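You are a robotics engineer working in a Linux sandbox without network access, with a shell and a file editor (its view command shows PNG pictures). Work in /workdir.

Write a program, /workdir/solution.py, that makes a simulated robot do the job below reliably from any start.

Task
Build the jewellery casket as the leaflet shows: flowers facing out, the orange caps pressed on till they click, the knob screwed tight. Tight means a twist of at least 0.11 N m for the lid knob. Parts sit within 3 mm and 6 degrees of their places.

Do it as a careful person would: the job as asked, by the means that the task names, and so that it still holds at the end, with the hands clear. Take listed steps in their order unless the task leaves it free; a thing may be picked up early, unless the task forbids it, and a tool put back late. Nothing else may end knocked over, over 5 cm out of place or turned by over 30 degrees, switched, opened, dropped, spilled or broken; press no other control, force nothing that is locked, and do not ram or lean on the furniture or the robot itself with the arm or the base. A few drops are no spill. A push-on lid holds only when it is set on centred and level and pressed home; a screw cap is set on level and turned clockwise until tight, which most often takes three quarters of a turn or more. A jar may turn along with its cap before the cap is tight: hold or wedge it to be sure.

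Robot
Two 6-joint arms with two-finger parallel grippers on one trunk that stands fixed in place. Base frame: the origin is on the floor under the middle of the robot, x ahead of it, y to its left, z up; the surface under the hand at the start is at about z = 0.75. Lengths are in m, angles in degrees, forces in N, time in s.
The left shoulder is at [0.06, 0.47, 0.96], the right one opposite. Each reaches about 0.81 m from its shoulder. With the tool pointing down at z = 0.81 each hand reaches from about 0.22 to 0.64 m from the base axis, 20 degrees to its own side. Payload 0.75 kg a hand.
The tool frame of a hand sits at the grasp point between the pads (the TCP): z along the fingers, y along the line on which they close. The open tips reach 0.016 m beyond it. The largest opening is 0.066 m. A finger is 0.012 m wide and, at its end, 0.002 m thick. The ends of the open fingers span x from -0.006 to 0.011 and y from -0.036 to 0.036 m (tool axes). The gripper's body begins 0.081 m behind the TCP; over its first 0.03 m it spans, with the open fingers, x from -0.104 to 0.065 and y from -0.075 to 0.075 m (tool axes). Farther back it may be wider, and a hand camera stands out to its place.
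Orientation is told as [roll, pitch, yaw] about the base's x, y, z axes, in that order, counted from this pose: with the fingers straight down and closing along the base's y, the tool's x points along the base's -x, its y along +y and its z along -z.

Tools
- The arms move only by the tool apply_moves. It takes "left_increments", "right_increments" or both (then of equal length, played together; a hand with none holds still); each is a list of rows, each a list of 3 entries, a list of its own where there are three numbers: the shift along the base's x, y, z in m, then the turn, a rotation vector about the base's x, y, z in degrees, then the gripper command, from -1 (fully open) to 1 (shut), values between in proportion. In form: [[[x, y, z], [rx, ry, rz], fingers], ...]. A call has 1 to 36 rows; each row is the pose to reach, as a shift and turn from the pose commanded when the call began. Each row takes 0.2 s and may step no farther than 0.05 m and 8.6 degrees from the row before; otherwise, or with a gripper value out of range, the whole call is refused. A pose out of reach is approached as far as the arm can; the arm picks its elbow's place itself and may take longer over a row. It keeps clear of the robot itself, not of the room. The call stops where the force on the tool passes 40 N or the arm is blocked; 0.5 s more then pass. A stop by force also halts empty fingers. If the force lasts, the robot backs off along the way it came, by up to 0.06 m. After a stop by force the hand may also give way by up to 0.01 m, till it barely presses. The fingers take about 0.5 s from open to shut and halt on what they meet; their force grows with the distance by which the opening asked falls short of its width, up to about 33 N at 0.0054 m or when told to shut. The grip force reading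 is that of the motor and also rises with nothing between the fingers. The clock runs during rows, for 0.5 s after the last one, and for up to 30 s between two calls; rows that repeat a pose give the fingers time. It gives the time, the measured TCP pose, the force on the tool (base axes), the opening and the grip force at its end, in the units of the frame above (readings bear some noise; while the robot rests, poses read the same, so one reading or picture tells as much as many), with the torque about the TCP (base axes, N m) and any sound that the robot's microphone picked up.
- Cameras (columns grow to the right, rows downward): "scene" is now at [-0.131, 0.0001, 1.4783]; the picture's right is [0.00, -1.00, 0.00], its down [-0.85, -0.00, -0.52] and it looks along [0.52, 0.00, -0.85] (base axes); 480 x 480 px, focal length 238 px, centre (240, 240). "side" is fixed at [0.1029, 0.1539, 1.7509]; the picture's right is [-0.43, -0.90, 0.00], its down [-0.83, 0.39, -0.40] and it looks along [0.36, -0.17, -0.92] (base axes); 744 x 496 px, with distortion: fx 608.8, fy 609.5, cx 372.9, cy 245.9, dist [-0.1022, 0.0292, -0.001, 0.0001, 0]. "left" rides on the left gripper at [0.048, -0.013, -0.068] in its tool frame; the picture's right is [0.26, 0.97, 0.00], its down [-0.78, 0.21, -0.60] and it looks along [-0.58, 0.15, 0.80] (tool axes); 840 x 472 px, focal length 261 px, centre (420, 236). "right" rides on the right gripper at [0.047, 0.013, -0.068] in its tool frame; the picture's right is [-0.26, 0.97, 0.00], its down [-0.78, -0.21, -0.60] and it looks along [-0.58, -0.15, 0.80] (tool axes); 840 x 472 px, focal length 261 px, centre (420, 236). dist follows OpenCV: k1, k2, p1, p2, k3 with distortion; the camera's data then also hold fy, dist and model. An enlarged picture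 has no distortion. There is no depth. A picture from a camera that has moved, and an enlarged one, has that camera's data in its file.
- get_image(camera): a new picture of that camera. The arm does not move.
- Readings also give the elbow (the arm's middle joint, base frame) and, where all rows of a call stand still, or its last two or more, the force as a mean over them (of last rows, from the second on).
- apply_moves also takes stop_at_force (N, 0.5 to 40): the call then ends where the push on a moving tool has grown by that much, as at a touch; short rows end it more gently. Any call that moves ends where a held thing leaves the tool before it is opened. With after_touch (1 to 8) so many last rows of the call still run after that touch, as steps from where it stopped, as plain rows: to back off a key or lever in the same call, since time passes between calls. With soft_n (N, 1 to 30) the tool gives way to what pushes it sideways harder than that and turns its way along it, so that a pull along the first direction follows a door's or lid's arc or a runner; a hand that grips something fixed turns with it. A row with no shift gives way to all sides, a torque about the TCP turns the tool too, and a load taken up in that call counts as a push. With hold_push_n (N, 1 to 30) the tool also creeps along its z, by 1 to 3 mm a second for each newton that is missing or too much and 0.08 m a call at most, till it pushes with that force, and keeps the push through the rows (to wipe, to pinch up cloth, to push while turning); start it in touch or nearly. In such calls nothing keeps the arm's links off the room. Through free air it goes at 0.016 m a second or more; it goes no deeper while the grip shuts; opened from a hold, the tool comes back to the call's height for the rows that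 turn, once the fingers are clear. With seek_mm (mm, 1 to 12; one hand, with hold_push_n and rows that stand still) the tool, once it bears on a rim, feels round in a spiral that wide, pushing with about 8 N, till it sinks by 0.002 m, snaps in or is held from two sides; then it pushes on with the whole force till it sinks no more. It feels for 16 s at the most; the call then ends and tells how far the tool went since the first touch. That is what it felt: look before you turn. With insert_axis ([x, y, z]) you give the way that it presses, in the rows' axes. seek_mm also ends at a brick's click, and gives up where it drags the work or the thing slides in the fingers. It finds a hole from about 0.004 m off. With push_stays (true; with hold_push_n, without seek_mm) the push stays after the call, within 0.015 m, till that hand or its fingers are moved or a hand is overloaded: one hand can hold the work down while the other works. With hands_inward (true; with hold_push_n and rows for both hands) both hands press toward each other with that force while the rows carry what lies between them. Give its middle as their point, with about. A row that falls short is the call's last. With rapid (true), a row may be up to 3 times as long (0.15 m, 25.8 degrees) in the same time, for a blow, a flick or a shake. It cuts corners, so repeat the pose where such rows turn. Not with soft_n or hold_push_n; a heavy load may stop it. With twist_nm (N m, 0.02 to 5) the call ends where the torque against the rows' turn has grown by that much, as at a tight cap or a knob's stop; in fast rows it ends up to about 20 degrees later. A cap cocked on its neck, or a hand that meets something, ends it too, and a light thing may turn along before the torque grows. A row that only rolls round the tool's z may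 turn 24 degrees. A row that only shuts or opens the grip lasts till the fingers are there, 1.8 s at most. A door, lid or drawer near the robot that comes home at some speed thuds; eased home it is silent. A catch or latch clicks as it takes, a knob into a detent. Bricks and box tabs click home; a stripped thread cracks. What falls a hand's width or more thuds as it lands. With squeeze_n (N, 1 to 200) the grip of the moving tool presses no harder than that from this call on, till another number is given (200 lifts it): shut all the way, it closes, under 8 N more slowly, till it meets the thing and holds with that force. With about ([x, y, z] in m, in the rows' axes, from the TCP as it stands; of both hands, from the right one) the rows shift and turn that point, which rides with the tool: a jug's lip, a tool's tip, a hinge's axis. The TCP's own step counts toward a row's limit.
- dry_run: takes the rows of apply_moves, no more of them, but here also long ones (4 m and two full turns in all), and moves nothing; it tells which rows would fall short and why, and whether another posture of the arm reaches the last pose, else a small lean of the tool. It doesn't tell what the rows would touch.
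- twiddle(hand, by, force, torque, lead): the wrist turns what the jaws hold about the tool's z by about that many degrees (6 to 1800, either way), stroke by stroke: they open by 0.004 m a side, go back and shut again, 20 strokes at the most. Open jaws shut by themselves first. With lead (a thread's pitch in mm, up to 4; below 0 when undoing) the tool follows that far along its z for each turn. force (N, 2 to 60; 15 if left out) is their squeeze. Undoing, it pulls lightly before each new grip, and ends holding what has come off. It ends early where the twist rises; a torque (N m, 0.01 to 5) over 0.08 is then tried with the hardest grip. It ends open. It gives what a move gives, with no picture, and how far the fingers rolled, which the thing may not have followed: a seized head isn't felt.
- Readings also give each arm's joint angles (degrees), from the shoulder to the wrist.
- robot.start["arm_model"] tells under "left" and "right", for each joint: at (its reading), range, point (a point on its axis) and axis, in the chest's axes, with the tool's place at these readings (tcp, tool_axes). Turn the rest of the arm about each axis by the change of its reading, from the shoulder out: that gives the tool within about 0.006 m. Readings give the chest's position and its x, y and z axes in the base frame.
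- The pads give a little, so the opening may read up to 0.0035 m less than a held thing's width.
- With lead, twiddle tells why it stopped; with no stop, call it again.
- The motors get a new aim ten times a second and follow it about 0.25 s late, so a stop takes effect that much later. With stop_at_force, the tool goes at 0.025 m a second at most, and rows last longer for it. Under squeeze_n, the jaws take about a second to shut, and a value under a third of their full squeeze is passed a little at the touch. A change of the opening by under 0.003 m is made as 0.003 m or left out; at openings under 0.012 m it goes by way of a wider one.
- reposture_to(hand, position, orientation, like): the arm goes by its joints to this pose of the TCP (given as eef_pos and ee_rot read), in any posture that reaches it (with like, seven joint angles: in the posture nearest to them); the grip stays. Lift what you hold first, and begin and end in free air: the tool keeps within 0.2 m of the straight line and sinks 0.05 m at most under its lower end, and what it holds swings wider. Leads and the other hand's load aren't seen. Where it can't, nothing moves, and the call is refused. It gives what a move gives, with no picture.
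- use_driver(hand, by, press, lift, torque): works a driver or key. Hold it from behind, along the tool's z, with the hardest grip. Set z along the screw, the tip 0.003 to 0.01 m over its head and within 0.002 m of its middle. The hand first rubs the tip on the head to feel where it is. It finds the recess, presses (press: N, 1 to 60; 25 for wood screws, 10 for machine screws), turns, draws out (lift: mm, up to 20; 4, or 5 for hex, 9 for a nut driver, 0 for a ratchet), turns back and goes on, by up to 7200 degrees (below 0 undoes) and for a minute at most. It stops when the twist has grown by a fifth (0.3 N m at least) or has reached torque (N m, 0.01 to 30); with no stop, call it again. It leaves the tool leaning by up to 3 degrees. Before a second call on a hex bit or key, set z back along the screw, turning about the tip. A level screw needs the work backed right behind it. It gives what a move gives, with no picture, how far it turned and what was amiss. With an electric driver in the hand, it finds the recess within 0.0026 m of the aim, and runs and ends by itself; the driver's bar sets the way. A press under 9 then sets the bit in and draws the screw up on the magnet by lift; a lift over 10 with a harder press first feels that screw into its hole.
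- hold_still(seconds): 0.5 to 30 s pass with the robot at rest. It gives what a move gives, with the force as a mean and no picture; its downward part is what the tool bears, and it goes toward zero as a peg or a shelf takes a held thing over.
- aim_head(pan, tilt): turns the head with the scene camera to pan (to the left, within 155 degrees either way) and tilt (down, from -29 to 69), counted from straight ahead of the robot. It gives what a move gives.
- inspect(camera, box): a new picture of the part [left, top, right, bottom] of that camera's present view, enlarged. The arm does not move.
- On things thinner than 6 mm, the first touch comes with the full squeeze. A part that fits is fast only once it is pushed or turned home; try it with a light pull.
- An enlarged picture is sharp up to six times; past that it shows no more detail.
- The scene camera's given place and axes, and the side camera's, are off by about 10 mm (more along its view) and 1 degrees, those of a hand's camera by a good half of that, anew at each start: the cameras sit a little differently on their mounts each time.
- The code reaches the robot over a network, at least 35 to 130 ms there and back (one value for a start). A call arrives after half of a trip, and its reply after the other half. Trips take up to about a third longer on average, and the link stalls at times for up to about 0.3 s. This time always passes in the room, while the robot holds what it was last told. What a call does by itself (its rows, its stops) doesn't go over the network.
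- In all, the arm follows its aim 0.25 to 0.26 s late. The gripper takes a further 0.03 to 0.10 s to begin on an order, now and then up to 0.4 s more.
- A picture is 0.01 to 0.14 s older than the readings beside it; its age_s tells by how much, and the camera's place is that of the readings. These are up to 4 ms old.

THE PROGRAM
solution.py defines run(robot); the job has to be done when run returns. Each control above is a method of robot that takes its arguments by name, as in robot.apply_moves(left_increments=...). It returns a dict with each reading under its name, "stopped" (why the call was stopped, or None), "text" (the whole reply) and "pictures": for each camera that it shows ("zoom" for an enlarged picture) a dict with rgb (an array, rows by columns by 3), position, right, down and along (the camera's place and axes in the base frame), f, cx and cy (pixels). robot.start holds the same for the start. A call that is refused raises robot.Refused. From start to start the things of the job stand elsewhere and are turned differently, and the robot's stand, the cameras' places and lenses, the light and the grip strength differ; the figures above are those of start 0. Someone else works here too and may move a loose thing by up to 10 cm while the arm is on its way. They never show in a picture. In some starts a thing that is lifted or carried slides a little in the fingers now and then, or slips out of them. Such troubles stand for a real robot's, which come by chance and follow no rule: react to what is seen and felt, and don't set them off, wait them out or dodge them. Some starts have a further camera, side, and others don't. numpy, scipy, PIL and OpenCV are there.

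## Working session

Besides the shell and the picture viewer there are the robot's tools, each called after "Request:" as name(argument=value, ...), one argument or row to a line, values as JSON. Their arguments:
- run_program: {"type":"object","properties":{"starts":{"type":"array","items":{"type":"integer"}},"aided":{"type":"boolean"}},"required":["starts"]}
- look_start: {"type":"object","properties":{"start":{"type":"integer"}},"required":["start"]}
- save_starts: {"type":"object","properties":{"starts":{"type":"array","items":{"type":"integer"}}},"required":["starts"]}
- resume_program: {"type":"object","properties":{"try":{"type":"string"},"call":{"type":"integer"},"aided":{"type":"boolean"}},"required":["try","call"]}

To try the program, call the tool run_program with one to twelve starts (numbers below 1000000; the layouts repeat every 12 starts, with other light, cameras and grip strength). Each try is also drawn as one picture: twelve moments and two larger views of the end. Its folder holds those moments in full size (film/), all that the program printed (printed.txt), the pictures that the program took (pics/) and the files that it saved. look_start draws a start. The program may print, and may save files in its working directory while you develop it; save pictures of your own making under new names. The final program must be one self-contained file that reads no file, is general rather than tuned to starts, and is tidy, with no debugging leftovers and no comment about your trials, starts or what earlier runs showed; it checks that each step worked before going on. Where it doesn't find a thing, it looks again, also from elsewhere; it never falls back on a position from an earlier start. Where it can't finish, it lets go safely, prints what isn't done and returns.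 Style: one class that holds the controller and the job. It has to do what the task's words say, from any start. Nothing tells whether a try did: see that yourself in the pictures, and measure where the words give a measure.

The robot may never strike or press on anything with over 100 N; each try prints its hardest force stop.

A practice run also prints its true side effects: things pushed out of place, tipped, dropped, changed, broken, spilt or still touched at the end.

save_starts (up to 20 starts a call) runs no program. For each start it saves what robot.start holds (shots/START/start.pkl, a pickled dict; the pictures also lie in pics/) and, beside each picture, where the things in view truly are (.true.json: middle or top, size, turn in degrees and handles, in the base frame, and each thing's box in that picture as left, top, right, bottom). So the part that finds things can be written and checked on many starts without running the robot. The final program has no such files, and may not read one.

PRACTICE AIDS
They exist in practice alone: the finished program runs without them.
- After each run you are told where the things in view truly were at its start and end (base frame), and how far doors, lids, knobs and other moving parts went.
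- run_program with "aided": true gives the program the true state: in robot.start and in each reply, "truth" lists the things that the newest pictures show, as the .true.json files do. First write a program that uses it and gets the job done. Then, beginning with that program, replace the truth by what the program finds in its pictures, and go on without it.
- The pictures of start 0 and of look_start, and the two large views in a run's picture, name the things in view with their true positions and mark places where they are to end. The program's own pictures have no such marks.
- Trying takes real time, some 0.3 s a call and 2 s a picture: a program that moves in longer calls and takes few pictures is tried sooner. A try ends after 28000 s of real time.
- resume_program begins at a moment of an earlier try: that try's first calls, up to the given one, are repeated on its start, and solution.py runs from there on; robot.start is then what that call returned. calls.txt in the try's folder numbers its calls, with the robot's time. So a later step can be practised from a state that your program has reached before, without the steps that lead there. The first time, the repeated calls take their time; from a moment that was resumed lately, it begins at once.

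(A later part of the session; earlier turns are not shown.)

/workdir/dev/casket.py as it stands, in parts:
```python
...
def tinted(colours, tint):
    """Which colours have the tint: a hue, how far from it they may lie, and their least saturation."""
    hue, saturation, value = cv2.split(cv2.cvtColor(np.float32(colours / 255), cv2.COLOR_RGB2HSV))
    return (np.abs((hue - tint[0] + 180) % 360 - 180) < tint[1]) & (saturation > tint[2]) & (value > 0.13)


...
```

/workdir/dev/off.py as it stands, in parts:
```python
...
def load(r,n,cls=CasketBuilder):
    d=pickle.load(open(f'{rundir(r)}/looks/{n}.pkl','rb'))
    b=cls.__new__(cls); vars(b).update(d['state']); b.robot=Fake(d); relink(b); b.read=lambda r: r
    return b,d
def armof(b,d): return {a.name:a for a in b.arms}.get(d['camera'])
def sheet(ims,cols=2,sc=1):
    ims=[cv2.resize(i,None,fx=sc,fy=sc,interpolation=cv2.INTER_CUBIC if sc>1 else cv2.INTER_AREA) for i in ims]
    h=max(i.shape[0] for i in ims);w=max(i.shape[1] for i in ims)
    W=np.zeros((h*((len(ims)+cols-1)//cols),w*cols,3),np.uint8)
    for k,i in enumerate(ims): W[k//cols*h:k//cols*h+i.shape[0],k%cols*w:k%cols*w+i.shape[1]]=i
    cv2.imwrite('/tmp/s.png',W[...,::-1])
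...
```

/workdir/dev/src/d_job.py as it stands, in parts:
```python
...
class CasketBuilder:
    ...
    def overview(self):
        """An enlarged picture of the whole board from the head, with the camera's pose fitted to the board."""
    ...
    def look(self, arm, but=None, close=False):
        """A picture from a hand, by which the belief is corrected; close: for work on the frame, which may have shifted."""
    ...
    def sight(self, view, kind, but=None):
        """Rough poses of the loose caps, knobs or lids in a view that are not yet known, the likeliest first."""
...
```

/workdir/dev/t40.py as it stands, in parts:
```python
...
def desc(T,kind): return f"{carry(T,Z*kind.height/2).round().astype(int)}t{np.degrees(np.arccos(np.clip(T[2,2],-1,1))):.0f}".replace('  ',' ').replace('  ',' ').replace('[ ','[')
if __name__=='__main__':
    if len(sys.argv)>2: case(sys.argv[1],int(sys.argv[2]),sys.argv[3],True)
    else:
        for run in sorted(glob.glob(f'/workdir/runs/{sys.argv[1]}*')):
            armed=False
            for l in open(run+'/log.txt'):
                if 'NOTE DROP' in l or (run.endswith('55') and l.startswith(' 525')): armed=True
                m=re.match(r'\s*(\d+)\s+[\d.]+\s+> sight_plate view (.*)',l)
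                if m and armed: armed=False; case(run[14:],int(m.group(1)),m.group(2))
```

Request:
run_program(
  starts=[72,74,75,76,77,79,80,83],
  aided=true,
)

```text
start 72: the program ran to its end; ended at 1477 s after 961 calls; force stops 0; side effects: none; picture: runs/026_start72/film.png
truly, at the start (base frame, m): long painted panel middle [0.606, 0.275, 0.783], turned -90.0 degrees; long painted panel middle [0.551, 0.275, 0.783], turned -90.0 degrees; short painted panel middle [0.606, -0.125, 0.783], turned -90.0 degrees; short painted panel middle [0.546, -0.125, 0.783], turned -90.0 degrees; long divider middle [0.496, 0.275, 0.779], turned -90.0 degrees; short divider middle [0.606, -0.25, 0.779], turned -90.0 degrees; short divider middle [0.546, -0.25, 0.779], turned -90.0 degrees; painted lid middle [0.369, 0.277, 0.78], turned 99.0 degrees; corner cap middle [0.518, -0.133, 0.767], turned 121.0 degrees; corner cap middle [0.354, -0.186, 0.767], turned -173.0 degrees; corner cap middle [0.384, -0.125, 0.767], turned 76.0 degrees; corner cap middle [0.574, -0.242, 0.767], turned 153.0 degrees; lid knob middle [0.345, 0.035, 0.769], turned -127.0 degrees; grey project board middle [0.491, 0.05, 0.759], turned -90.0 degrees; casket frame middle [0.536, 0.05, 0.792], turned -90.0 degrees; casket leaflet middle [0.74, 0.08, 0.874], turned -90.0 degrees
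truly, at the end (base frame, m): long painted panel middle [0.485, 0.051, 0.793], turned -90.0 degrees; long painted panel middle [0.586, 0.051, 0.793], turned 90.0 degrees; short painted panel middle [0.535, 0.126, 0.793], turned -180.0 degrees; short painted panel middle [0.535, -0.024, 0.793], turned 0.0 degrees; long divider middle [0.535, 0.052, 0.789], turned -90.0 degrees; short divider middle [0.534, 0.077, 0.789], turned 0.0 degrees; short divider middle [0.535, 0.026, 0.789], turned 0.0 degrees; painted lid middle [0.536, 0.051, 0.822], turned -90.0 degrees; corner cap middle [0.485, 0.126, 0.829], turned 170.0 degrees; corner cap middle [0.486, -0.024, 0.829], turned 13.0 degrees; corner cap middle [0.586, -0.024, 0.829], turned 167.0 degrees; corner cap middle [0.585, 0.126, 0.829], turned -160.0 degrees; lid knob middle [0.526, -0.015, 0.829], turned -170.0 degrees; painted t-shirt middle [0.453, 0.589, 0.782], its own corners (two of the hem, then the upper outer ends) [[0.374, 0.585, 0.751], [0.446, 0.593, 0.751], [0.502, 0.491, 0.751], [0.398, 0.666, 0.751]], the middle of its top edge [0.537, 0.567, 0.755], 20% lying open; polishing cloth middle [0.471, -0.605, 0.768], its own corners [[0.403, -0.53, 0.755], [0.385, -0.613, 0.756], [0.552, -0.627, 0.751], [0.512, -0.507, 0.751]], 24% lying open
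truly, parts that move: banding wheel turns from 0 (shut) to 360 (open) degrees: -0 at the start, -0 to -0 on the way, -0 at the end
Stopped because a knob is nowhere to be seen. Not done: knob

start 74: the program ran to its end; ended at 1342 s after 896 calls; force stops 0; side effects: none; picture: runs/026_start74/film.png
truly, at the start (base frame, m): long painted panel middle [0.556, 0.325, 0.783], turned -90.0 degrees; long painted panel middle [0.501, 0.325, 0.783], turned -90.0 degrees; short painted panel middle [0.556, -0.075, 0.783], turned -90.0 degrees; short painted panel middle [0.496, -0.075, 0.783], turned -90.0 degrees; long divider middle [0.446, 0.325, 0.779], turned -90.0 degrees; short divider middle [0.556, -0.2, 0.779], turned -90.0 degrees; short divider middle [0.496, -0.2, 0.779], turned -90.0 degrees; painted lid middle [0.356, 0.325, 0.78], turned -90.0 degrees; corner cap middle [0.387, -0.055, 0.767], turned -131.0 degrees; corner cap middle [0.358, -0.119, 0.767], turned -81.0 degrees; corner cap middle [0.422, -0.04, 0.767], turned -117.0 degrees; corner cap middle [0.355, -0.177, 0.767], turned 37.0 degrees; lid knob middle [0.639, -0.245, 0.761], turned -28.0 degrees; grey project board middle [0.441, 0.1, 0.759], turned -90.0 degrees; casket frame middle [0.486, 0.1, 0.792], turned -90.0 degrees; casket leaflet middle [0.69, 0.13, 0.874], turned -90.0 degrees
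truly, at the end (base frame, m): long painted panel middle [0.436, 0.1, 0.793], turned -90.0 degrees; long painted panel middle [0.537, 0.1, 0.793], turned 90.0 degrees; short painted panel middle [0.487, 0.175, 0.793], turned -180.0 degrees; short painted panel middle [0.488, 0.025, 0.793], turned 0.0 degrees; long divider middle [0.487, 0.1, 0.789], turned 90.0 degrees; short divider middle [0.487, 0.125, 0.789], turned 0.0 degrees; short divider middle [0.487, 0.075, 0.789], turned 0.0 degrees; painted lid middle [0.487, 0.1, 0.823], turned -91.0 degrees; corner cap middle [0.537, 0.025, 0.829], turned -152.0 degrees; corner cap middle [0.436, 0.175, 0.829], turned -155.0 degrees; corner cap middle [0.536, 0.175, 0.829], turned 151.0 degrees; corner cap middle [0.437, 0.025, 0.829], turned -157.0 degrees; lid knob middle [0.487, 0.1, 0.839], turned 135.0 degrees; painted t-shirt middle [0.403, 0.639, 0.782], its own corners (two of the hem, then the upper outer ends) [[0.324, 0.635, 0.751], [0.396, 0.643, 0.751], [0.452, 0.541, 0.751], [0.348, 0.716, 0.751]], the middle of its top edge [0.487, 0.617, 0.755], 20% lying open; polishing cloth middle [0.421, -0.555, 0.768], its own corners [[0.353, -0.48, 0.755], [0.335, -0.563, 0.756], [0.503, -0.576, 0.751], [0.462, -0.457, 0.751]], 24% lying open; pencil middle [0.53, 0.72, 0.754], turned -86.0 degrees

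start 75: the program ran to its end; ended at 1257 s after 886 calls; force stops 0; side effects: none; picture: runs/026_start75/film.png
truly, at the start (base frame, m): long painted panel middle [0.506, 0.425, 0.783], turned -90.0 degrees; long painted panel middle [0.451, 0.425, 0.783], turned -90.0 degrees; short painted panel middle [0.506, 0.025, 0.783], turned -90.0 degrees; short painted panel middle [0.446, 0.025, 0.783], turned -90.0 degrees; long divider middle [0.396, 0.425, 0.779], turned -90.0 degrees; short divider middle [0.506, -0.1, 0.779], turned -90.0 degrees; short divider middle [0.446, -0.1, 0.779], turned -90.0 degrees; painted lid middle [0.277, 0.371, 0.779], turned -84.0 degrees; corner cap middle [0.413, 0.019, 0.767], turned 142.0 degrees; corner cap middle [0.298, -0.088, 0.767], turned -16.0 degrees; corner cap middle [0.239, 0.081, 0.767], turned 180.0 degrees; corner cap middle [0.518, -0.168, 0.767], turned -7.0 degrees; lid knob middle [0.238, 0.165, 0.769], turned 132.0 degrees; casket frame middle [0.436, 0.2, 0.792], turned -90.0 degrees; grey project board middle [0.391, 0.2, 0.759], turned -90.0 degrees; blue paint jar lid middle [0.625, -0.075, 0.785], turned -80.0 degrees
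truly, at the end (base frame, m): long painted panel middle [0.487, 0.2, 0.793], turned 90.0 degrees; long painted panel middle [0.387, 0.2, 0.793], turned -90.0 degrees; short painted panel middle [0.437, 0.124, 0.793], turned 0.0 degrees; short painted panel middle [0.437, 0.275, 0.793], turned 180.0 degrees; long divider middle [0.437, 0.199, 0.789], turned -90.0 degrees; short divider middle [0.437, 0.224, 0.789], turned 0.0 degrees; short divider middle [0.437, 0.174, 0.789], turned 0.0 degrees; painted lid middle [0.438, 0.2, 0.822], turned -90.0 degrees; corner cap middle [0.387, 0.275, 0.829], turned 112.0 degrees; corner cap middle [0.387, 0.125, 0.829], turned 119.0 degrees; corner cap middle [0.487, 0.125, 0.829], turned -9.0 degrees; corner cap middle [0.487, 0.275, 0.829], turned 125.0 degrees; lid knob middle [0.438, 0.2, 0.839], turned -19.0 degrees; polishing cloth middle [0.371, -0.455, 0.768], its own corners [[0.303, -0.38, 0.755], [0.285, -0.463, 0.756], [0.452, -0.477, 0.751], [0.412, -0.357, 0.751]], 24% lying open; painted t-shirt middle [0.353, 0.739, 0.782], its own corners (two of the hem, then the upper outer ends) [[0.274, 0.735, 0.751], [0.346, 0.743, 0.751], [0.402, 0.641, 0.751], [0.298, 0.816, 0.751]], the middle of its top edge [0.437, 0.717, 0.755], 20% lying open

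start 76: the program ran to its end; ended at 1217 s after 778 calls; force stops 0; side effects: none; picture: runs/026_start76/film.png
truly, at the start (base frame, m): long painted panel middle [0.506, 0.225, 0.783], turned -90.0 degrees; long painted panel middle [0.451, 0.225, 0.783], turned -90.0 degrees; short painted panel middle [0.506, -0.175, 0.783], turned -90.0 degrees; short painted panel middle [0.446, -0.175, 0.783], turned -90.0 degrees; long divider middle [0.396, 0.225, 0.779], turned -90.0 degrees; short divider middle [0.506, -0.3, 0.779], turned -90.0 degrees; short divider middle [0.446, -0.3, 0.779], turned -90.0 degrees; painted lid middle [0.321, 0.303, 0.777], turned -81.0 degrees; corner cap middle [0.395, -0.137, 0.767], turned -64.0 degrees; corner cap middle [0.243, -0.021, 0.767], turned 126.0 degrees; corner cap middle [0.304, -0.323, 0.767], turned -41.0 degrees; corner cap middle [0.273, -0.156, 0.767], turned 124.0 degrees; lid knob middle [0.266, -0.213, 0.769], turned -77.0 degrees; casket frame middle [0.436, 0.0, 0.792], turned -90.0 degrees; grey project board middle [0.391, 0.0, 0.759], turned -90.0 degrees; casket leaflet middle [0.64, 0.03, 0.874], turned -90.0 degrees
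truly, at the end (base frame, m): long painted panel middle [0.386, 0.001, 0.793], turned -91.0 degrees; long painted panel middle [0.487, -0.001, 0.793], turned 89.0 degrees; short painted panel middle [0.435, -0.075, 0.793], turned -1.0 degrees; short painted panel middle [0.438, 0.075, 0.793], turned 179.0 degrees; long divider middle [0.437, -0.001, 0.789], turned -91.0 degrees; short divider middle [0.438, 0.023, 0.789], turned 179.0 degrees; short divider middle [0.437, -0.026, 0.789], turned 179.0 degrees; painted lid middle [0.321, 0.304, 0.777], turned -81.0 degrees; corner cap middle [0.52, 0.081, 0.766], turned 175.0 degrees; corner cap middle [0.488, 0.074, 0.829], turned 140.0 degrees; corner cap middle [0.388, 0.075, 0.829], turned -162.0 degrees; corner cap middle [0.485, -0.076, 0.829], turned -53.0 degrees; lid knob middle [0.266, -0.213, 0.769], turned -77.0 degrees; painted t-shirt middle [0.353, 0.539, 0.782], its own corners (two of the hem, then the upper outer ends) [[0.274, 0.535, 0.751], [0.346, 0.543, 0.751], [0.402, 0.441, 0.751], [0.298, 0.616, 0.751]], the middle of its top edge [0.437, 0.517, 0.755], 20% lying open; polishing cloth middle [0.371, -0.655, 0.768], its own corners [[0.303, -0.58, 0.755], [0.284, -0.663, 0.756], [0.452, -0.677, 0.751], [0.412, -0.557, 0.751]], 24% lying open; pencil middle [0.48, 0.62, 0.754], turned -86.0 degrees
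truly, parts that move: banding wheel turns from 0 (shut) to 360 (open) degrees: -0 at the start, -0 to -0 on the way, -0 at the end
Stopped because the cap is not where it was. Not done: cap, lid, knob

start 77: the program ran to its end; ended at 1229 s after 842 calls; force stops 0; side effects: none; picture: runs/026_start77/film.png
truly, at the start (base frame, m): long painted panel middle [0.506, 0.325, 0.783], turned -90.0 degrees; long painted panel middle [0.451, 0.325, 0.783], turned -90.0 degrees; short painted panel middle [0.506, -0.075, 0.783], turned -90.0 degrees; short painted panel middle [0.446, -0.075, 0.783], turned -90.0 degrees; long divider middle [0.396, 0.325, 0.779], turned -90.0 degrees; short divider middle [0.506, -0.2, 0.779], turned -90.0 degrees; short divider middle [0.446, -0.2, 0.779], turned -90.0 degrees; painted lid middle [0.308, 0.304, 0.78], turned -105.0 degrees; corner cap middle [0.301, -0.224, 0.767], turned 123.0 degrees; corner cap middle [0.398, -0.124, 0.767], turned 71.0 degrees; corner cap middle [0.334, 0.013, 0.767], turned -95.0 degrees; corner cap middle [0.357, -0.025, 0.767], turned 34.0 degrees; lid knob middle [0.348, -0.088, 0.769], turned -174.0 degrees; grey project board middle [0.391, 0.1, 0.759], turned -90.0 degrees; casket frame middle [0.436, 0.1, 0.792], turned -90.0 degrees; casket leaflet middle [0.64, 0.13, 0.874], turned -90.0 degrees
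truly, at the end (base frame, m): long painted panel middle [0.487, 0.098, 0.793], turned 90.0 degrees; long painted panel middle [0.387, 0.099, 0.793], turned -90.0 degrees; short painted panel middle [0.437, 0.024, 0.793], turned 0.0 degrees; short painted panel middle [0.437, 0.174, 0.793], turned 180.0 degrees; long divider middle [0.437, 0.098, 0.789], turned -90.0 degrees; short divider middle [0.437, 0.123, 0.789], turned -1.0 degrees; short divider middle [0.437, 0.073, 0.789], turned -1.0 degrees; painted lid middle [0.438, 0.098, 0.823], turned -91.0 degrees; corner cap middle [0.387, 0.024, 0.829], turned -19.0 degrees; corner cap middle [0.387, 0.174, 0.829], turned -59.0 degrees; corner cap middle [0.487, 0.024, 0.829], turned -115.0 degrees; corner cap middle [0.487, 0.174, 0.829], turned 78.0 degrees; lid knob middle [0.438, 0.098, 0.839], turned -140.0 degrees; painted t-shirt middle [0.353, 0.639, 0.782], its own corners (two of the hem, then the upper outer ends) [[0.274, 0.635, 0.751], [0.346, 0.643, 0.751], [0.402, 0.541, 0.751], [0.298, 0.716, 0.751]], the middle of its top edge [0.437, 0.617, 0.755], 20% lying open; polishing cloth middle [0.371, -0.555, 0.768], its own corners [[0.303, -0.48, 0.755], [0.285, -0.563, 0.756], [0.452, -0.577, 0.751], [0.412, -0.457, 0.751]], 24% lying open; pencil middle [0.48, 0.72, 0.754], turned -86.0 degrees

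start 79: the program ran to its end; ended at 1318 s after 916 calls; force stops 0; side effects: none; picture: runs/026_start79/film.png
truly, at the start (base frame, m): long painted panel middle [0.506, 0.375, 0.783], turned -90.0 degrees; long painted panel middle [0.451, 0.375, 0.783], turned -90.0 degrees; short painted panel middle [0.506, -0.025, 0.783], turned -90.0 degrees; short painted panel middle [0.446, -0.025, 0.783], turned -90.0 degrees; long divider middle [0.396, 0.375, 0.779], turned -90.0 degrees; short divider middle [0.506, -0.15, 0.779], turned -90.0 degrees; short divider middle [0.446, -0.15, 0.779], turned -90.0 degrees; painted lid middle [0.289, 0.354, 0.78], turned -56.0 degrees; corner cap middle [0.324, -0.182, 0.767], turned -95.0 degrees; corner cap middle [0.395, -0.2, 0.767], turned -118.0 degrees; corner cap middle [0.326, 0.06, 0.767], turned 24.0 degrees; corner cap middle [0.414, -0.053, 0.767], turned 73.0 degrees; lid knob middle [0.289, 0.021, 0.769], turned -177.0 degrees; casket frame middle [0.436, 0.15, 0.792], turned -90.0 degrees; grey project board middle [0.391, 0.15, 0.759], turned -90.0 degrees; casket leaflet middle [0.64, 0.18, 0.874], turned -90.0 degrees
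truly, at the end (base frame, m): long painted panel middle [0.487, 0.149, 0.793], turned 91.0 degrees; long painted panel middle [0.386, 0.148, 0.793], turned -89.0 degrees; short painted panel middle [0.438, 0.074, 0.793], turned 1.0 degrees; short painted panel middle [0.436, 0.225, 0.793], turned -179.0 degrees; long divider middle [0.437, 0.148, 0.789], turned -89.0 degrees; short divider middle [0.437, 0.173, 0.789], turned 0.0 degrees; short divider middle [0.438, 0.123, 0.789], turned 1.0 degrees; painted lid middle [0.438, 0.148, 0.822], turned -89.0 degrees; corner cap middle [0.486, 0.225, 0.829], turned -148.0 degrees; corner cap middle [0.386, 0.224, 0.829], turned -57.0 degrees; corner cap middle [0.488, 0.075, 0.829], turned 25.0 degrees; corner cap middle [0.388, 0.074, 0.829], turned 178.0 degrees; lid knob middle [0.438, 0.148, 0.839], turned 22.0 degrees; polishing cloth middle [0.371, -0.505, 0.768], its own corners [[0.303, -0.43, 0.755], [0.285, -0.513, 0.756], [0.453, -0.526, 0.751], [0.412, -0.407, 0.751]], 24% lying open; painted t-shirt middle [0.353, 0.689, 0.782], its own corners (two of the hem, then the upper outer ends) [[0.274, 0.685, 0.751], [0.346, 0.693, 0.751], [0.402, 0.591, 0.751], [0.298, 0.766, 0.751]], the middle of its top edge [0.437, 0.667, 0.755], 20% lying open; yellow pendant middle [0.58, 0.71, 0.805], turned -90.0 degrees
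truly, parts that move: banding wheel turns from 0 (shut) to 360 (open) degrees: -0 at the start, -0 to -0 on the way, -0 at the end

start 80: the program ran to its end; ended at 1031 s after 711 calls; force stops 0; side effects: none; picture: runs/026_start80/film.png
truly, at the start (base frame, m): long painted panel middle [0.556, 0.275, 0.783], turned -90.0 degrees; long painted panel middle [0.501, 0.275, 0.783], turned -90.0 degrees; short painted panel middle [0.556, -0.125, 0.783], turned -90.0 degrees; short painted panel middle [0.496, -0.125, 0.783], turned -90.0 degrees; long divider middle [0.446, 0.275, 0.779], turned -90.0 degrees; short divider middle [0.556, -0.25, 0.779], turned -90.0 degrees; short divider middle [0.496, -0.25, 0.779], turned -90.0 degrees; painted lid middle [0.324, 0.227, 0.78], turned -101.0 degrees; corner cap middle [0.318, -0.238, 0.767], turned 137.0 degrees; corner cap middle [0.378, -0.109, 0.767], turned 100.0 degrees; corner cap middle [0.377, -0.197, 0.767], turned -111.0 degrees; corner cap middle [0.415, -0.119, 0.767], turned -65.0 degrees; lid knob middle [0.414, -0.302, 0.769], turned 140.0 degrees; grey project board middle [0.441, 0.05, 0.759], turned -90.0 degrees; casket frame middle [0.486, 0.05, 0.792], turned -90.0 degrees; casket leaflet middle [0.69, 0.08, 0.874], turned -90.0 degrees
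truly, at the end (base frame, m): long painted panel middle [0.435, 0.05, 0.793], turned -91.0 degrees; long painted panel middle [0.536, 0.048, 0.793], turned 89.0 degrees; short painted panel middle [0.487, 0.125, 0.793], turned 179.0 degrees; short painted panel middle [0.484, -0.026, 0.793], turned -1.0 degrees; long divider middle [0.486, 0.05, 0.789], turned -91.0 degrees; short divider middle [0.487, 0.075, 0.789], turned -1.0 degrees; short divider middle [0.485, 0.025, 0.789], turned -1.0 degrees; painted lid middle [0.323, 0.225, 0.78], turned -100.0 degrees; corner cap middle [0.534, -0.026, 0.829], turned -59.0 degrees; corner cap middle [0.537, 0.124, 0.829], turned 155.0 degrees; corner cap middle [0.437, 0.125, 0.829], turned -54.0 degrees; corner cap middle [0.414, -0.119, 0.767], turned -65.0 degrees; lid knob middle [0.413, -0.302, 0.769], turned 140.0 degrees; painted t-shirt middle [0.403, 0.589, 0.782], its own corners (two of the hem, then the upper outer ends) [[0.324, 0.585, 0.751], [0.396, 0.593, 0.751], [0.452, 0.491, 0.751], [0.348, 0.666, 0.751]], the middle of its top edge [0.487, 0.567, 0.755], 20% lying open; polishing cloth middle [0.421, -0.605, 0.768], its own corners [[0.353, -0.53, 0.755], [0.335, -0.613, 0.756], [0.502, -0.627, 0.751], [0.462, -0.507, 0.751]], 24% lying open; pencil middle [0.53, 0.67, 0.754], turned -86.0 degrees
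truly, parts that move: banding wheel turns from 0 (shut) to 360 (open) degrees: -0 at the start, -0 to -0 on the way, -0 at the end
Stopped because a cap is nowhere to be seen. Not done: cap, lid, knob

start 83: the program ran to its end; ended at 1025 s after 677 calls; force stops 0; side effects: none; picture: runs/026_start83/film.png
truly, at the start (base frame, m): long painted panel middle [0.556, 0.225, 0.783], turned -90.0 degrees; long painted panel middle [0.501, 0.225, 0.783], turned -90.0 degrees; short painted panel middle [0.556, -0.175, 0.783], turned -90.0 degrees; short painted panel middle [0.496, -0.175, 0.783], turned -90.0 degrees; long divider middle [0.446, 0.225, 0.779], turned -90.0 degrees; short divider middle [0.556, -0.3, 0.779], turned -90.0 degrees; short divider middle [0.496, -0.3, 0.779], turned -90.0 degrees; painted lid middle [0.367, 0.186, 0.78], turned 87.0 degrees; corner cap middle [0.314, -0.162, 0.767], turned 140.0 degrees; corner cap middle [0.349, -0.168, 0.767], turned -47.0 degrees; corner cap middle [0.525, -0.369, 0.767], turned 35.0 degrees; corner cap middle [0.464, -0.279, 0.767], turned 175.0 degrees; lid knob middle [0.378, -0.294, 0.769], turned 75.0 degrees; grey project board middle [0.441, 0.0, 0.759], turned -90.0 degrees; casket frame middle [0.486, 0.0, 0.792], turned -90.0 degrees; blue paint jar lid middle [0.675, -0.275, 0.785], turned -80.0 degrees
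truly, at the end (base frame, m): long painted panel middle [0.436, 0.001, 0.793], turned -91.0 degrees; long painted panel middle [0.537, 0.0, 0.793], turned 89.0 degrees; short painted panel middle [0.485, -0.075, 0.793], turned -1.0 degrees; short painted panel middle [0.488, 0.075, 0.793], turned 179.0 degrees; long divider middle [0.486, 0.001, 0.789], turned -91.0 degrees; short divider middle [0.487, -0.023, 0.789], turned 179.0 degrees; short divider middle [0.487, 0.027, 0.789], turned -1.0 degrees; painted lid middle [0.367, 0.186, 0.78], turned 87.0 degrees; corner cap middle [0.523, -0.006, 0.776], turned -134.0 degrees; corner cap middle [0.538, 0.074, 0.829], turned -3.0 degrees; corner cap middle [0.535, -0.076, 0.829], turned -130.0 degrees; corner cap middle [0.438, 0.076, 0.829], turned 39.0 degrees; lid knob middle [0.378, -0.294, 0.769], turned 75.0 degrees; painted t-shirt middle [0.403, 0.539, 0.782], its own corners (two of the hem, then the upper outer ends) [[0.324, 0.535, 0.751], [0.396, 0.543, 0.751], [0.452, 0.441, 0.751], [0.348, 0.616, 0.751]], the middle of its top edge [0.487, 0.517, 0.755], 20% lying open; polishing cloth middle [0.421, -0.655, 0.768], its own corners [[0.353, -0.58, 0.755], [0.334, -0.663, 0.756], [0.502, -0.677, 0.751], [0.462, -0.557, 0.751]], 24% lying open; pencil middle [0.53, 0.62, 0.754], turned -86.0 degrees
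Stopped because a cap is nowhere to be seen. Not done: cap, lid, knob
```

```bash
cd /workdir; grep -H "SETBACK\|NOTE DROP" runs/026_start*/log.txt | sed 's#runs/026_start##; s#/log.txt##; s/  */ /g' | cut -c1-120
```

```text
72: 622 936.4 NOTE DROP cap T[ -21.68 -83.62 117.2 28.03 -27.53 -139.93]
72: 626 942.0 SETBACK Setback the cap is not where it was
72: 804 1215.2 NOTE DROP cap T[-101.53 -260.28 34.25 -73.88 66.47 73.32]
72: 808 1220.4 SETBACK Setback the cap is not where it was
72: 869 1316.5 NOTE DROP lid T[-167.3 224.87 39.23 0.18 -0.27 -171.02]
72: 873 1322.5 SETBACK Setback the lid is not where it was
72: 922 1390.4 NOTE DROP knob T[ -1.07 -4.13 133.17 -1.91 -2.85 -43.38]
72: 926 1395.6 SETBACK Setback the knob is not where it was
72: 960 1471.7 SETBACK Unfinished a knob is nowhere to be seen
74: 518 752.3 NOTE DROP cap T[ -95.73 -155.03 30.12 0.02 -0.42 0.15]
74: 522 757.5 SETBACK Setback the cap is not where it was
74: 645 923.1 NOTE DROP cap T[-129.95 -272.19 27.22 -0.29 -0.19 0.02]
74: 649 928.2 SETBACK Setback the cap is not where it was
74: 700 1002.3 NOTE DROP lid T[-84.41 191.34 96.66 -2.94 -7.99 -0.35]
74: 704 1008.0 SETBACK Setback the lid is not where it was
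74: 754 1086.2 NOTE DROP knob T[ 153.11 -347.83 45.96 -179.81 0.19 -1.15]
74: 758 1091.9 SETBACK Setback the knob is not where it was
75: 85 131.4 SETBACK Setback the long panel has slid too far in the fingers
75: 501 683.9 NOTE DROP cap T[ -16.67 -182.48 30.08 -0.32 -0.77 -0.13]
75: 505 689.5 SETBACK Setback the cap is not where it was
75: 590 799.6 NOTE DROP cap T[-139.17 -289.73 31.48 0.28 0.15 0.16]
75: 594 805.7 SETBACK Setback the cap is not where it was
75: 647 887.6 NOTE DROP cap T[ 84.17 -372.74 26. 0.2 -0.53 0.11]
75: 651 892.7 SETBACK Setback the cap is not where it was
75: 746 1031.3 NOTE DROP lid T[-160.04 172.52 37.41 7.08 -0.62 6.41]
75: 750 1036.9 SETBACK Setback the lid is not where it was
76: 529 761.0 NOTE DROP cap T[ 57.73 -69.15 182.24 5.46 -7.6 13.99]
76: 533 766.6 SETBACK Setback the cap is not where it was
76: 581 837.1 SETBACK Setback the cap is not where it was
76: 613 904.9 SETBACK Setback a cap is not found
76: 626 922.6 SETBACK Setback the cap is not where it was
76: 658 991.0 SETBACK Setback a cap is not found
76: 671 1008.7 SETBACK Setback the cap is not where it was
76: 703 1077.2 SETBACK Setback a cap is not found
76: 716 1094.8 SETBACK Setback the cap is not where it was
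76: 732 1120.3 SETBACK Setback the cap is not where it was
76: 764 1191.1 SETBACK Setback a cap is not found
76: 777 1209.2 SETBACK Setback the cap is not where it was
76: 777 1209.2 SETBACK Unfinished the cap is not where it was
77: 516 705.3 NOTE DROP cap T[ -78.61 -125.94 31.76 -0.24 -0.22 0.26]
77: 520 710.6 SETBACK Setback the cap is not where it was
77: 570 780.1 NOTE DROP cap T[ -39.01 -224.4 32.41 -0.51 -0.14 -0.03]
77: 574 785.4 SETBACK Setback the cap is not where it was
77: 662 918.2 NOTE DROP lid T[-78.42 162.12 123.3 -5.41 -12.05 -13.04]
77: 666 923.5 SETBACK Setback the lid is not where it was
77: 683 949.7 SETBACK Setback the lid has slid too far in the fingers
77: 733 1029.4 SETBACK Setback the knob is not where it was
79: 466 636.8 SETBACK Setback the short divider has slid too far in the fingers
79: 553 740.8 NOTE DROP cap T[ -24.01 -202.71 31.82 -0.52 -0.17 0.04]
79: 557 746.0 SETBACK Setback the cap is not where it was
79: 648 891.8 NOTE DROP cap T[ -42.15 -351.08 27.68 -0.03 -0.25 0.12]
79: 652 897.0 SETBACK Setback the cap is not where it was
79: 775 1093.6 NOTE DROP lid T[-147.75 204.95 39.75 -0.61 -0.3 34.14]
79: 779 1098.7 SETBACK Setback the lid is not where it was
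80: 28 57.7 NOTE DROP long panel T[ 15.68 223.99 29.05 -0.05 -0.13 0.07]
80: 32 63.0 SETBACK Setback the long panel is not where it was
80: 538 752.7 NOTE DROP cap T[-136.48 -110.06 29.07 0.14 -0.03 10.52]
80: 542 758.4 SETBACK Setback the cap is not where it was
80: 634 887.4 NOTE DROP cap T[-103.08 -157.97 30.94 -0.11 -0.32 0.08]
80: 638 893.0 SETBACK Setback the cap is not where it was
80: 710 1026.4 SETBACK Unfinished a cap is nowhere to be seen
83: 509 757.1 NOTE DROP cap T[ 11.76 -0.98 117.02 -3.25 -0.01 43.89]
83: 513 762.4 SETBACK Setback the cap is not where it was
83: 602 893.1 NOTE DROP cap T[ 38.56 -368.14 27.72 -0.05 0.35 -0.11]
83: 606 898.8 SETBACK Setback the cap is not where it was
83: 676 1018.5 SETBACK Unfinished a cap is nowhere to be seen
```

```bash
cd /workdir/runs; for d in 026_start*; do echo "${d: -2}: "; awk '/> misfit view (cap|knob)/{k=$NF; f=1; next} f&&/fit[0-9]+ share/{s=$5} f&&/< misfit/{sub(/.*misfit /,""); print k, s, $0; f=0}' $d/log.txt | sed 's/  */ /g' | tr '\n' ';' | cut -c1-330; echo; done
```

```text
72: 
cap 0.97 [0.25 0.16 1.49 0.13 0.06 0. ];cap 0.98 [0.16 0.13 1.05 0.17 0.29 0. ];cap 0.93 [0.46 0.54 1.38 0.25 0.2 0. ];cap 0.91 [0.15 0.3 1.9 0.18 0.18 0. ];

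74: 
cap 0.98 [0.39 0.09 1.17 0.12 0.35 0. ];cap 0.97 [0.14 0.47 1.56 0.19 0.17 0. ];cap 0.98 [0.33 0.33 1.21 0.17 0.05 0. ];cap 0.95 [0.15 0. 1.56 0.01 0.11 0. ];knob 0.80 [0.29 1.13 0.86 0.1 0.07 0. ];

75: 
cap 0.90 [0.09 0.17 1.33 0.28 0.18 0. ];cap 0.94 [0.77 0.06 1.57 0.01 0.32 0. ];cap 0.98 [0.43 0.27 1.28 0.15 0.37 0. ];cap 0.93 [0.12 0.19 1.5 0.12 0.05 0. ];knob 0.77 [0.38 0.86 1.82 0.01 0.13 0.01];

76: 
cap 0.96 [0.25 0.26 0.89 0.23 0.24 0. ];cap 0.97 [0.01 0.11 1.8 0.04 0.11 0. ];cap 0.87 [0.23 0.21 1.11 0.02 0.3 0. ];

77: 
cap 0.91 [0.41 0.01 0.99 0.01 0.43 0. ];cap 0.91 [0.24 0.23 1.45 0.26 0. 0. ];cap 0.91 [0.07 0.03 1.85 0.06 0.35 0. ];cap 0.88 [0.54 0.24 0.85 0.16 0.42 0. ];knob 0.77 [0.32 1.38 1.98 0.13 0.08 0. ];

79: 
cap 0.97 [0.52 0.28 1.43 0.1 0.04 0. ];cap 0.98 [0.23 0.28 1.46 0.05 0.14 0. ];cap 0.93 [0.39 0.54 1.83 0.26 0.16 0. ];cap 0.96 [0.07 0.02 1.88 0.07 0.17 0. ];knob 0.81 [0.7 1.48 1.44 0.11 0.09 0. ];

80: 
cap 0.93 [0.01 0.37 1.51 0.07 0.05 0. ];cap 0.96 [0.17 0.4 1.1 0.26 0.24 0. ];cap 0.97 [0.2 0.63 0.91 0.25 0.27 0. ];

83: 
cap 0.94 [0.12 0.04 1.39 0.16 0.06 0. ];cap 0.96 [0.05 0.02 1.41 0.04 0.04 0. ];cap 0.97 [0.03 0.09 1.74 0.09 0.11 0. ];
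```

```bash
cd /workdir/runs/026_start80; awk '$1>=634' log.txt | grep -v "play\|CHECK\|look \|withdraw\|< watch" | cut -c1-150 | head -60; ls looks | sort -n | tail -32 | tr '\n' ' '
```

```text
 634  887.4     NOTE DROP cap T[-103.08 -157.97   30.94   -0.11   -0.32    0.08]
 636  890.1     > release left
 638  893.0     > lose cap
 638  893.0      SETBACK Setback the cap is not where it was
 639  894.6    > survey
 640  902.0     > overview
 643  903.0      fit1 share 0.76 n 782 d [ -6.48   1.32 -23.77  -0.06   1.    -0.7 ] sd [0.49 0.16 0.56 0.14 0.13 0.12]
 643  903.0     < overview view
 643  903.0     fit2 share 0.81 n 90 d [-0.52  0.96  2.55 -7.24  1.81  3.35] sd [1.13 0.67 2.23 0.77 0.74 0.55]
 643  903.0    > fit_part cap
 643  903.0     > pick {thing=cap arm=left grip=T[ -2.11   3.66  21.77  76.37 132.27 -20.46] to=T[51.53 73.91 61.    0.   -0.   59.15] drop=0 cost=2.0
 645  912.4      > locate left cap
 647  913.4       fit1 share 0.80 n 471 d [-0.56 -0.64  1.02  0.01 -0.01 -0.14] sd [0.24 0.04 0.11 0.04 0.06 0.04]
 648  913.4       > orient view cap
 648  913.4        fit1 share 0.98 n 180 d [ 0.11  0.02 -0.73 -0.33 -0.43  0.  ] sd [0.34 0.39 0.44 0.61 0.63 0.1 ]
 648  913.4       < orient True
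 651  916.1      fit1 share 0.70 n 332 d [-0.22 -0.14 -0.12 -0.07  0.07 -0.  ] sd [0.23 0.04 0.1  0.04 0.05 0.04]
 651  916.1      fit2 share 0.96 n 55 d [ 0.26 -0.18 -0.29 -0.04 -0.08  0.  ] sd [0.28 0.37 0.33 0.2  0.44 0.5 ]
 652  917.6      > settle left T[-104.9  -154.42   20.75   76.33  132.19  -20.45] speed=4
 656  921.9      > raise_load left
 657  923.4     < pick True
 657  923.4     > press_on left T[50. 75. 61.  0. -0. 60.]
 657  923.4      > set_on left T[50. 75. 61.  0. -0. 60.]
 658  927.4       > check_load left
 658  927.4        > see_load left True
 660  928.5         fit1 share 0.92 n 557 d [ 1.32 -0.53 -0.73 -0.07 -0.28 -0.31] sd [0.3  0.08 0.24 0.06 0.08 0.07]
 660  928.5         fit2 share 0.55 n 58 d [ 0.14  0.01 -0.06  0.01 -0.01  0.01] sd [0.36 0.15 0.24 0.06 0.08 0.17]
 661  928.5         fit1 share 0.73 n 180 d [ 0.32  0.36  0.4   1.15 -2.99  0.14] sd [0.24 0.32 0.19 0.79 0.79 1.92]
 661  928.5        < see_load True
 662  930.2       > check_load left
 662  930.2        > see_load left True
 664  931.3         fit1 share 0.88 n 541 d [-0.64 -0.02 -0.14  0.01  0.06 -0.08] sd [0.11 0.08 0.18 0.05 0.08 0.03]
 664  931.3         fit2 share 0.55 n 62 d [ 0.12  0.14  0.06 -0.01 -0.   -0.15] sd [0.13 0.12 0.17 0.06 0.08 0.09]
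 665  931.3         fit1 share 0.60 n 148 d [ 0.33  0.21  0.02  1.53 -2.5   0.1 ] sd [0.26 0.34 0.19 0.84 0.87 1.95]
 665  931.3         fit2 share 0.60 n 148 d [ 0.33  0.22  0.03  1.55 -2.49  0.1 ] sd [0.27 0.37 0.21 0.89 0.9  1.95]
 665  931.3         fit3 share 0.60 n 148 d [ 0.33  0.22  0.03  1.55 -2.49  0.1 ] sd [0.27 0.37 0.21 0.89 0.9  1.95]
 665  931.3        < see_load True
 665  931.3       > line_up left T[51.96 73.92 69.    0.   -0.   58.99] [[0. 0. 0.]] 1.50 0.70
 671  940.1      > press left [ 5.18  0.39 18.7 ] range(8, 35, 4)
 673  942.8       SOUND snap
 674  944.2     > release left T[50. 75. 61.  0. -0. 60.]
 676  947.1    > secure cap
 678  948.2     fit1 share 0.92 n 433 d [ 0.38  0.12  0.09 -0.04 -0.01  0.06] sd [0.12 0.09 0.19 0.05 0.07 0.03]
 678  948.2     fit2 share 0.52 n 33 d [ 0.06  0.1   0.01 -0.    0.   -0.07] sd [0.15 0.12 0.17 0.05 0.07 0.09]
 678  948.2     > misfit view cap
 679  948.2      fit1 share 0.97 n 246 d [-0.2   0.63  0.91 -0.25 -0.27 -0.  ] sd [0.19 0.24 0.34 0.5  0.54 0.4 ]
 679  948.2     < misfit [0.2  0.63 0.91 0.25 0.27 0.  ]
 679  948.2    > fit_part cap
 679  948.2     > search cap
 679  948.2      > survey
 680  954.6       > overview
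 683  955.6        fit1 share 0.76 n 805 d [ -6.44   1.3  -23.83  -0.12   0.92  -0.74] sd [0.49 0.16 0.56 0.14 0.13 0.12]
 683  955.6       < overview view
 683  955.6       fit2 share 0.79 n 88 d [-0.87  0.47  2.71 -7.26  1.66  4.43] sd [1.13 0.67 2.23 0.77 0.74 0.55]
 683  955.6      > watch right [-120,-330,0] 170
 686  961.4      fit1 share 0.90 n 345 d [-0.62  0.75  0.77  0.1   0.    0.09] sd [0.28 0.21 0.31 0.07 0.08 0.07]
 686  961.4      > watch right [80,-330,0] 170
 689  968.9      fit1 share 0.99 n 181 d [ 0.34 -1.25 -1.16 -0.14  0.01 -0.05] sd [0.93 0.26 0.96 0.13 0.1  0.18]
 689  968.9      > watch right [-120,-120,0] 170
 693  980.2      fit1 share 0.86 n 804 d [-2.19  0.94 -0.79  0.18  0.24 -0.05] sd [0.13 0.12 0.2  0.05 0.07 0.03]
598.pkl 599.pkl 602.pkl 603.pkl 615.pkl 616.pkl 619.pkl 620.pkl 623.pkl 624.pkl 627.pkl 642.pkl 643.pkl 647.pkl 648.pkl 651.pkl 660.pkl 661.pkl 664.pkl 665.pkl 678.pkl 679.pkl 682.pkl 683.pkl 686.pkl 689.pkl 693.pkl 697.pkl 701.pkl 704.pkl 707.pkl 710.pkl 
```

```bash
cd /workdir/dev; cat off.py raw.py
```

```text
"""Offline helpers: rebuild the builder at a logged picture."""
import sys,glob,pickle
from dbg import *
class Fake:
    class Refused(Exception): pass
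    def __init__(s,d): s.d=d; s.n=0; s.clock=0; s.truth=d['truth']
    def get_image(s,**k): return s.d['reply']
    inspect=get_image
    def hold_still(s,**k): return None
def rundir(r): return glob.glob(f'/workdir/runs/{r}*')[0]
def pics(r): return sorted(int(os.path.basename(f)[:-4]) for f in glob.glob(rundir(r)+'/looks/*.pkl'))
def load(r,n,cls=CasketBuilder):
    d=pickle.load(open(f'{rundir(r)}/looks/{n}.pkl','rb'))
    b=cls.__new__(cls); vars(b).update(d['state']); b.robot=Fake(d); relink(b); b.read=lambda r: r
    return b,d
def armof(b,d): return {a.name:a for a in b.arms}.get(d['camera'])
def sheet(ims,cols=2,sc=1):
    ims=[cv2.resize(i,None,fx=sc,fy=sc,interpolation=cv2.INTER_CUBIC if sc>1 else cv2.INTER_AREA) for i in ims]
    h=max(i.shape[0] for i in ims);w=max(i.shape[1] for i in ims)
    W=np.zeros((h*((len(ims)+cols-1)//cols),w*cols,3),np.uint8)
    for k,i in enumerate(ims): W[k//cols*h:k//cols*h+i.shape[0],k%cols*w:k%cols*w+i.shape[1]]=i
    cv2.imwrite('/tmp/s.png',W[...,::-1])
import json
def layout(n):
    """true things of a layout in board axes"""
    tr={}
    for f in glob.glob(f'/workdir/shots/{n%12}/pics/*.true.json'):
        for x in json.load(open(f))['things']: tr[(x['name'],tuple(x['centre']))]=x
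    t=list(tr.values()); F=[np.array(x['centre']) for x in t if x['name']=='casket frame'][0]*1e3; F[2]=758
    return F,[(x['name'],np.array(x['centre'])*1e3-F,x['yaw']+90,x['tilt']) for x in t]
import sys,glob,cv2,pickle,numpy as np
from casket import Bag
# raw.py run:n,run:n cols scale [crop]
ims=[]
for it in sys.argv[1].split(','):
    r,n=it.split(':'); d=pickle.load(open(glob.glob(f'/workdir/runs/{r}*')[0]+f'/looks/{n}.pkl','rb'))
    ims.append(list(d['reply']['pictures'].values())[0]['rgb'][...,::-1])
cols=int(sys.argv[2]); sc=float(sys.argv[3])
if len(sys.argv)>4:
    l,t,r,b=map(int,sys.argv[4].split(',')); ims=[i[t:b,l:r] for i in ims]
ims=[cv2.resize(i,None,fx=sc,fy=sc,interpolation=cv2.INTER_CUBIC if sc>1 else cv2.INTER_AREA) for i in ims]
h=max(i.shape[0] for i in ims);w=max(i.shape[1] for i in ims)
W=np.zeros((h*((len(ims)+cols-1)//cols),w*cols,3),np.uint8)
for k,i in enumerate(ims): W[k//cols*h:k//cols*h+i.shape[0],k%cols*w:k%cols*w+i.shape[1]]=i
cv2.imwrite('/tmp/s.png',W)
```

```bash
cd /workdir/dev; cat > t42.py <<'EOF'
"""why a barrel is not sighted: t42.py RUN kind n,n,..."""
from off import *
def view(r,n):
    b,d=load(r,n)
    if d['camera']=='scene':
        seq=[load(r,n-1)[1],d]
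        class F2(Fake):
            def aim_head(s,**k): return None
            def get_image(s,**k): return seq.pop(0)['reply']
            inspect=get_image
        b.robot=F2(d); v=b.overview(); b.things=[t for t in b.things if t.kind.style=='plate' or t.seat is not None]
    else: v=b.look(armof(b,d))
    return b,d,v
if __name__=='__main__':
    ims=[]
    for n in map(int,sys.argv[3].split(',')):
        b,d,v=view(sys.argv[1],n); kind=KINDS[sys.argv[2]]
        print(n,d['camera'],'decoys',[x.round() for x in b.decoys],'sight',[T[:3,3].round() for T in b.sight(v,kind)])
        im=np.clip(v.image,0,255).astype(np.uint8); m=tinted(v.image,kind.tint); im2=im.copy(); im2[m]=(0,255,255); ims+=[im,im2]
    sheet(ims,2,float(sys.argv[4]) if len(sys.argv)>4 else 1)
EOF
python3 t42.py 026_start80 cap 683,693
```

```text
683 scene decoys [] sight [array([-153.,  181.,   -0.]), array([-143.,  241.,   -0.]), array([-164.,  158.,   -0.])]
693 right decoys [] sight []
```

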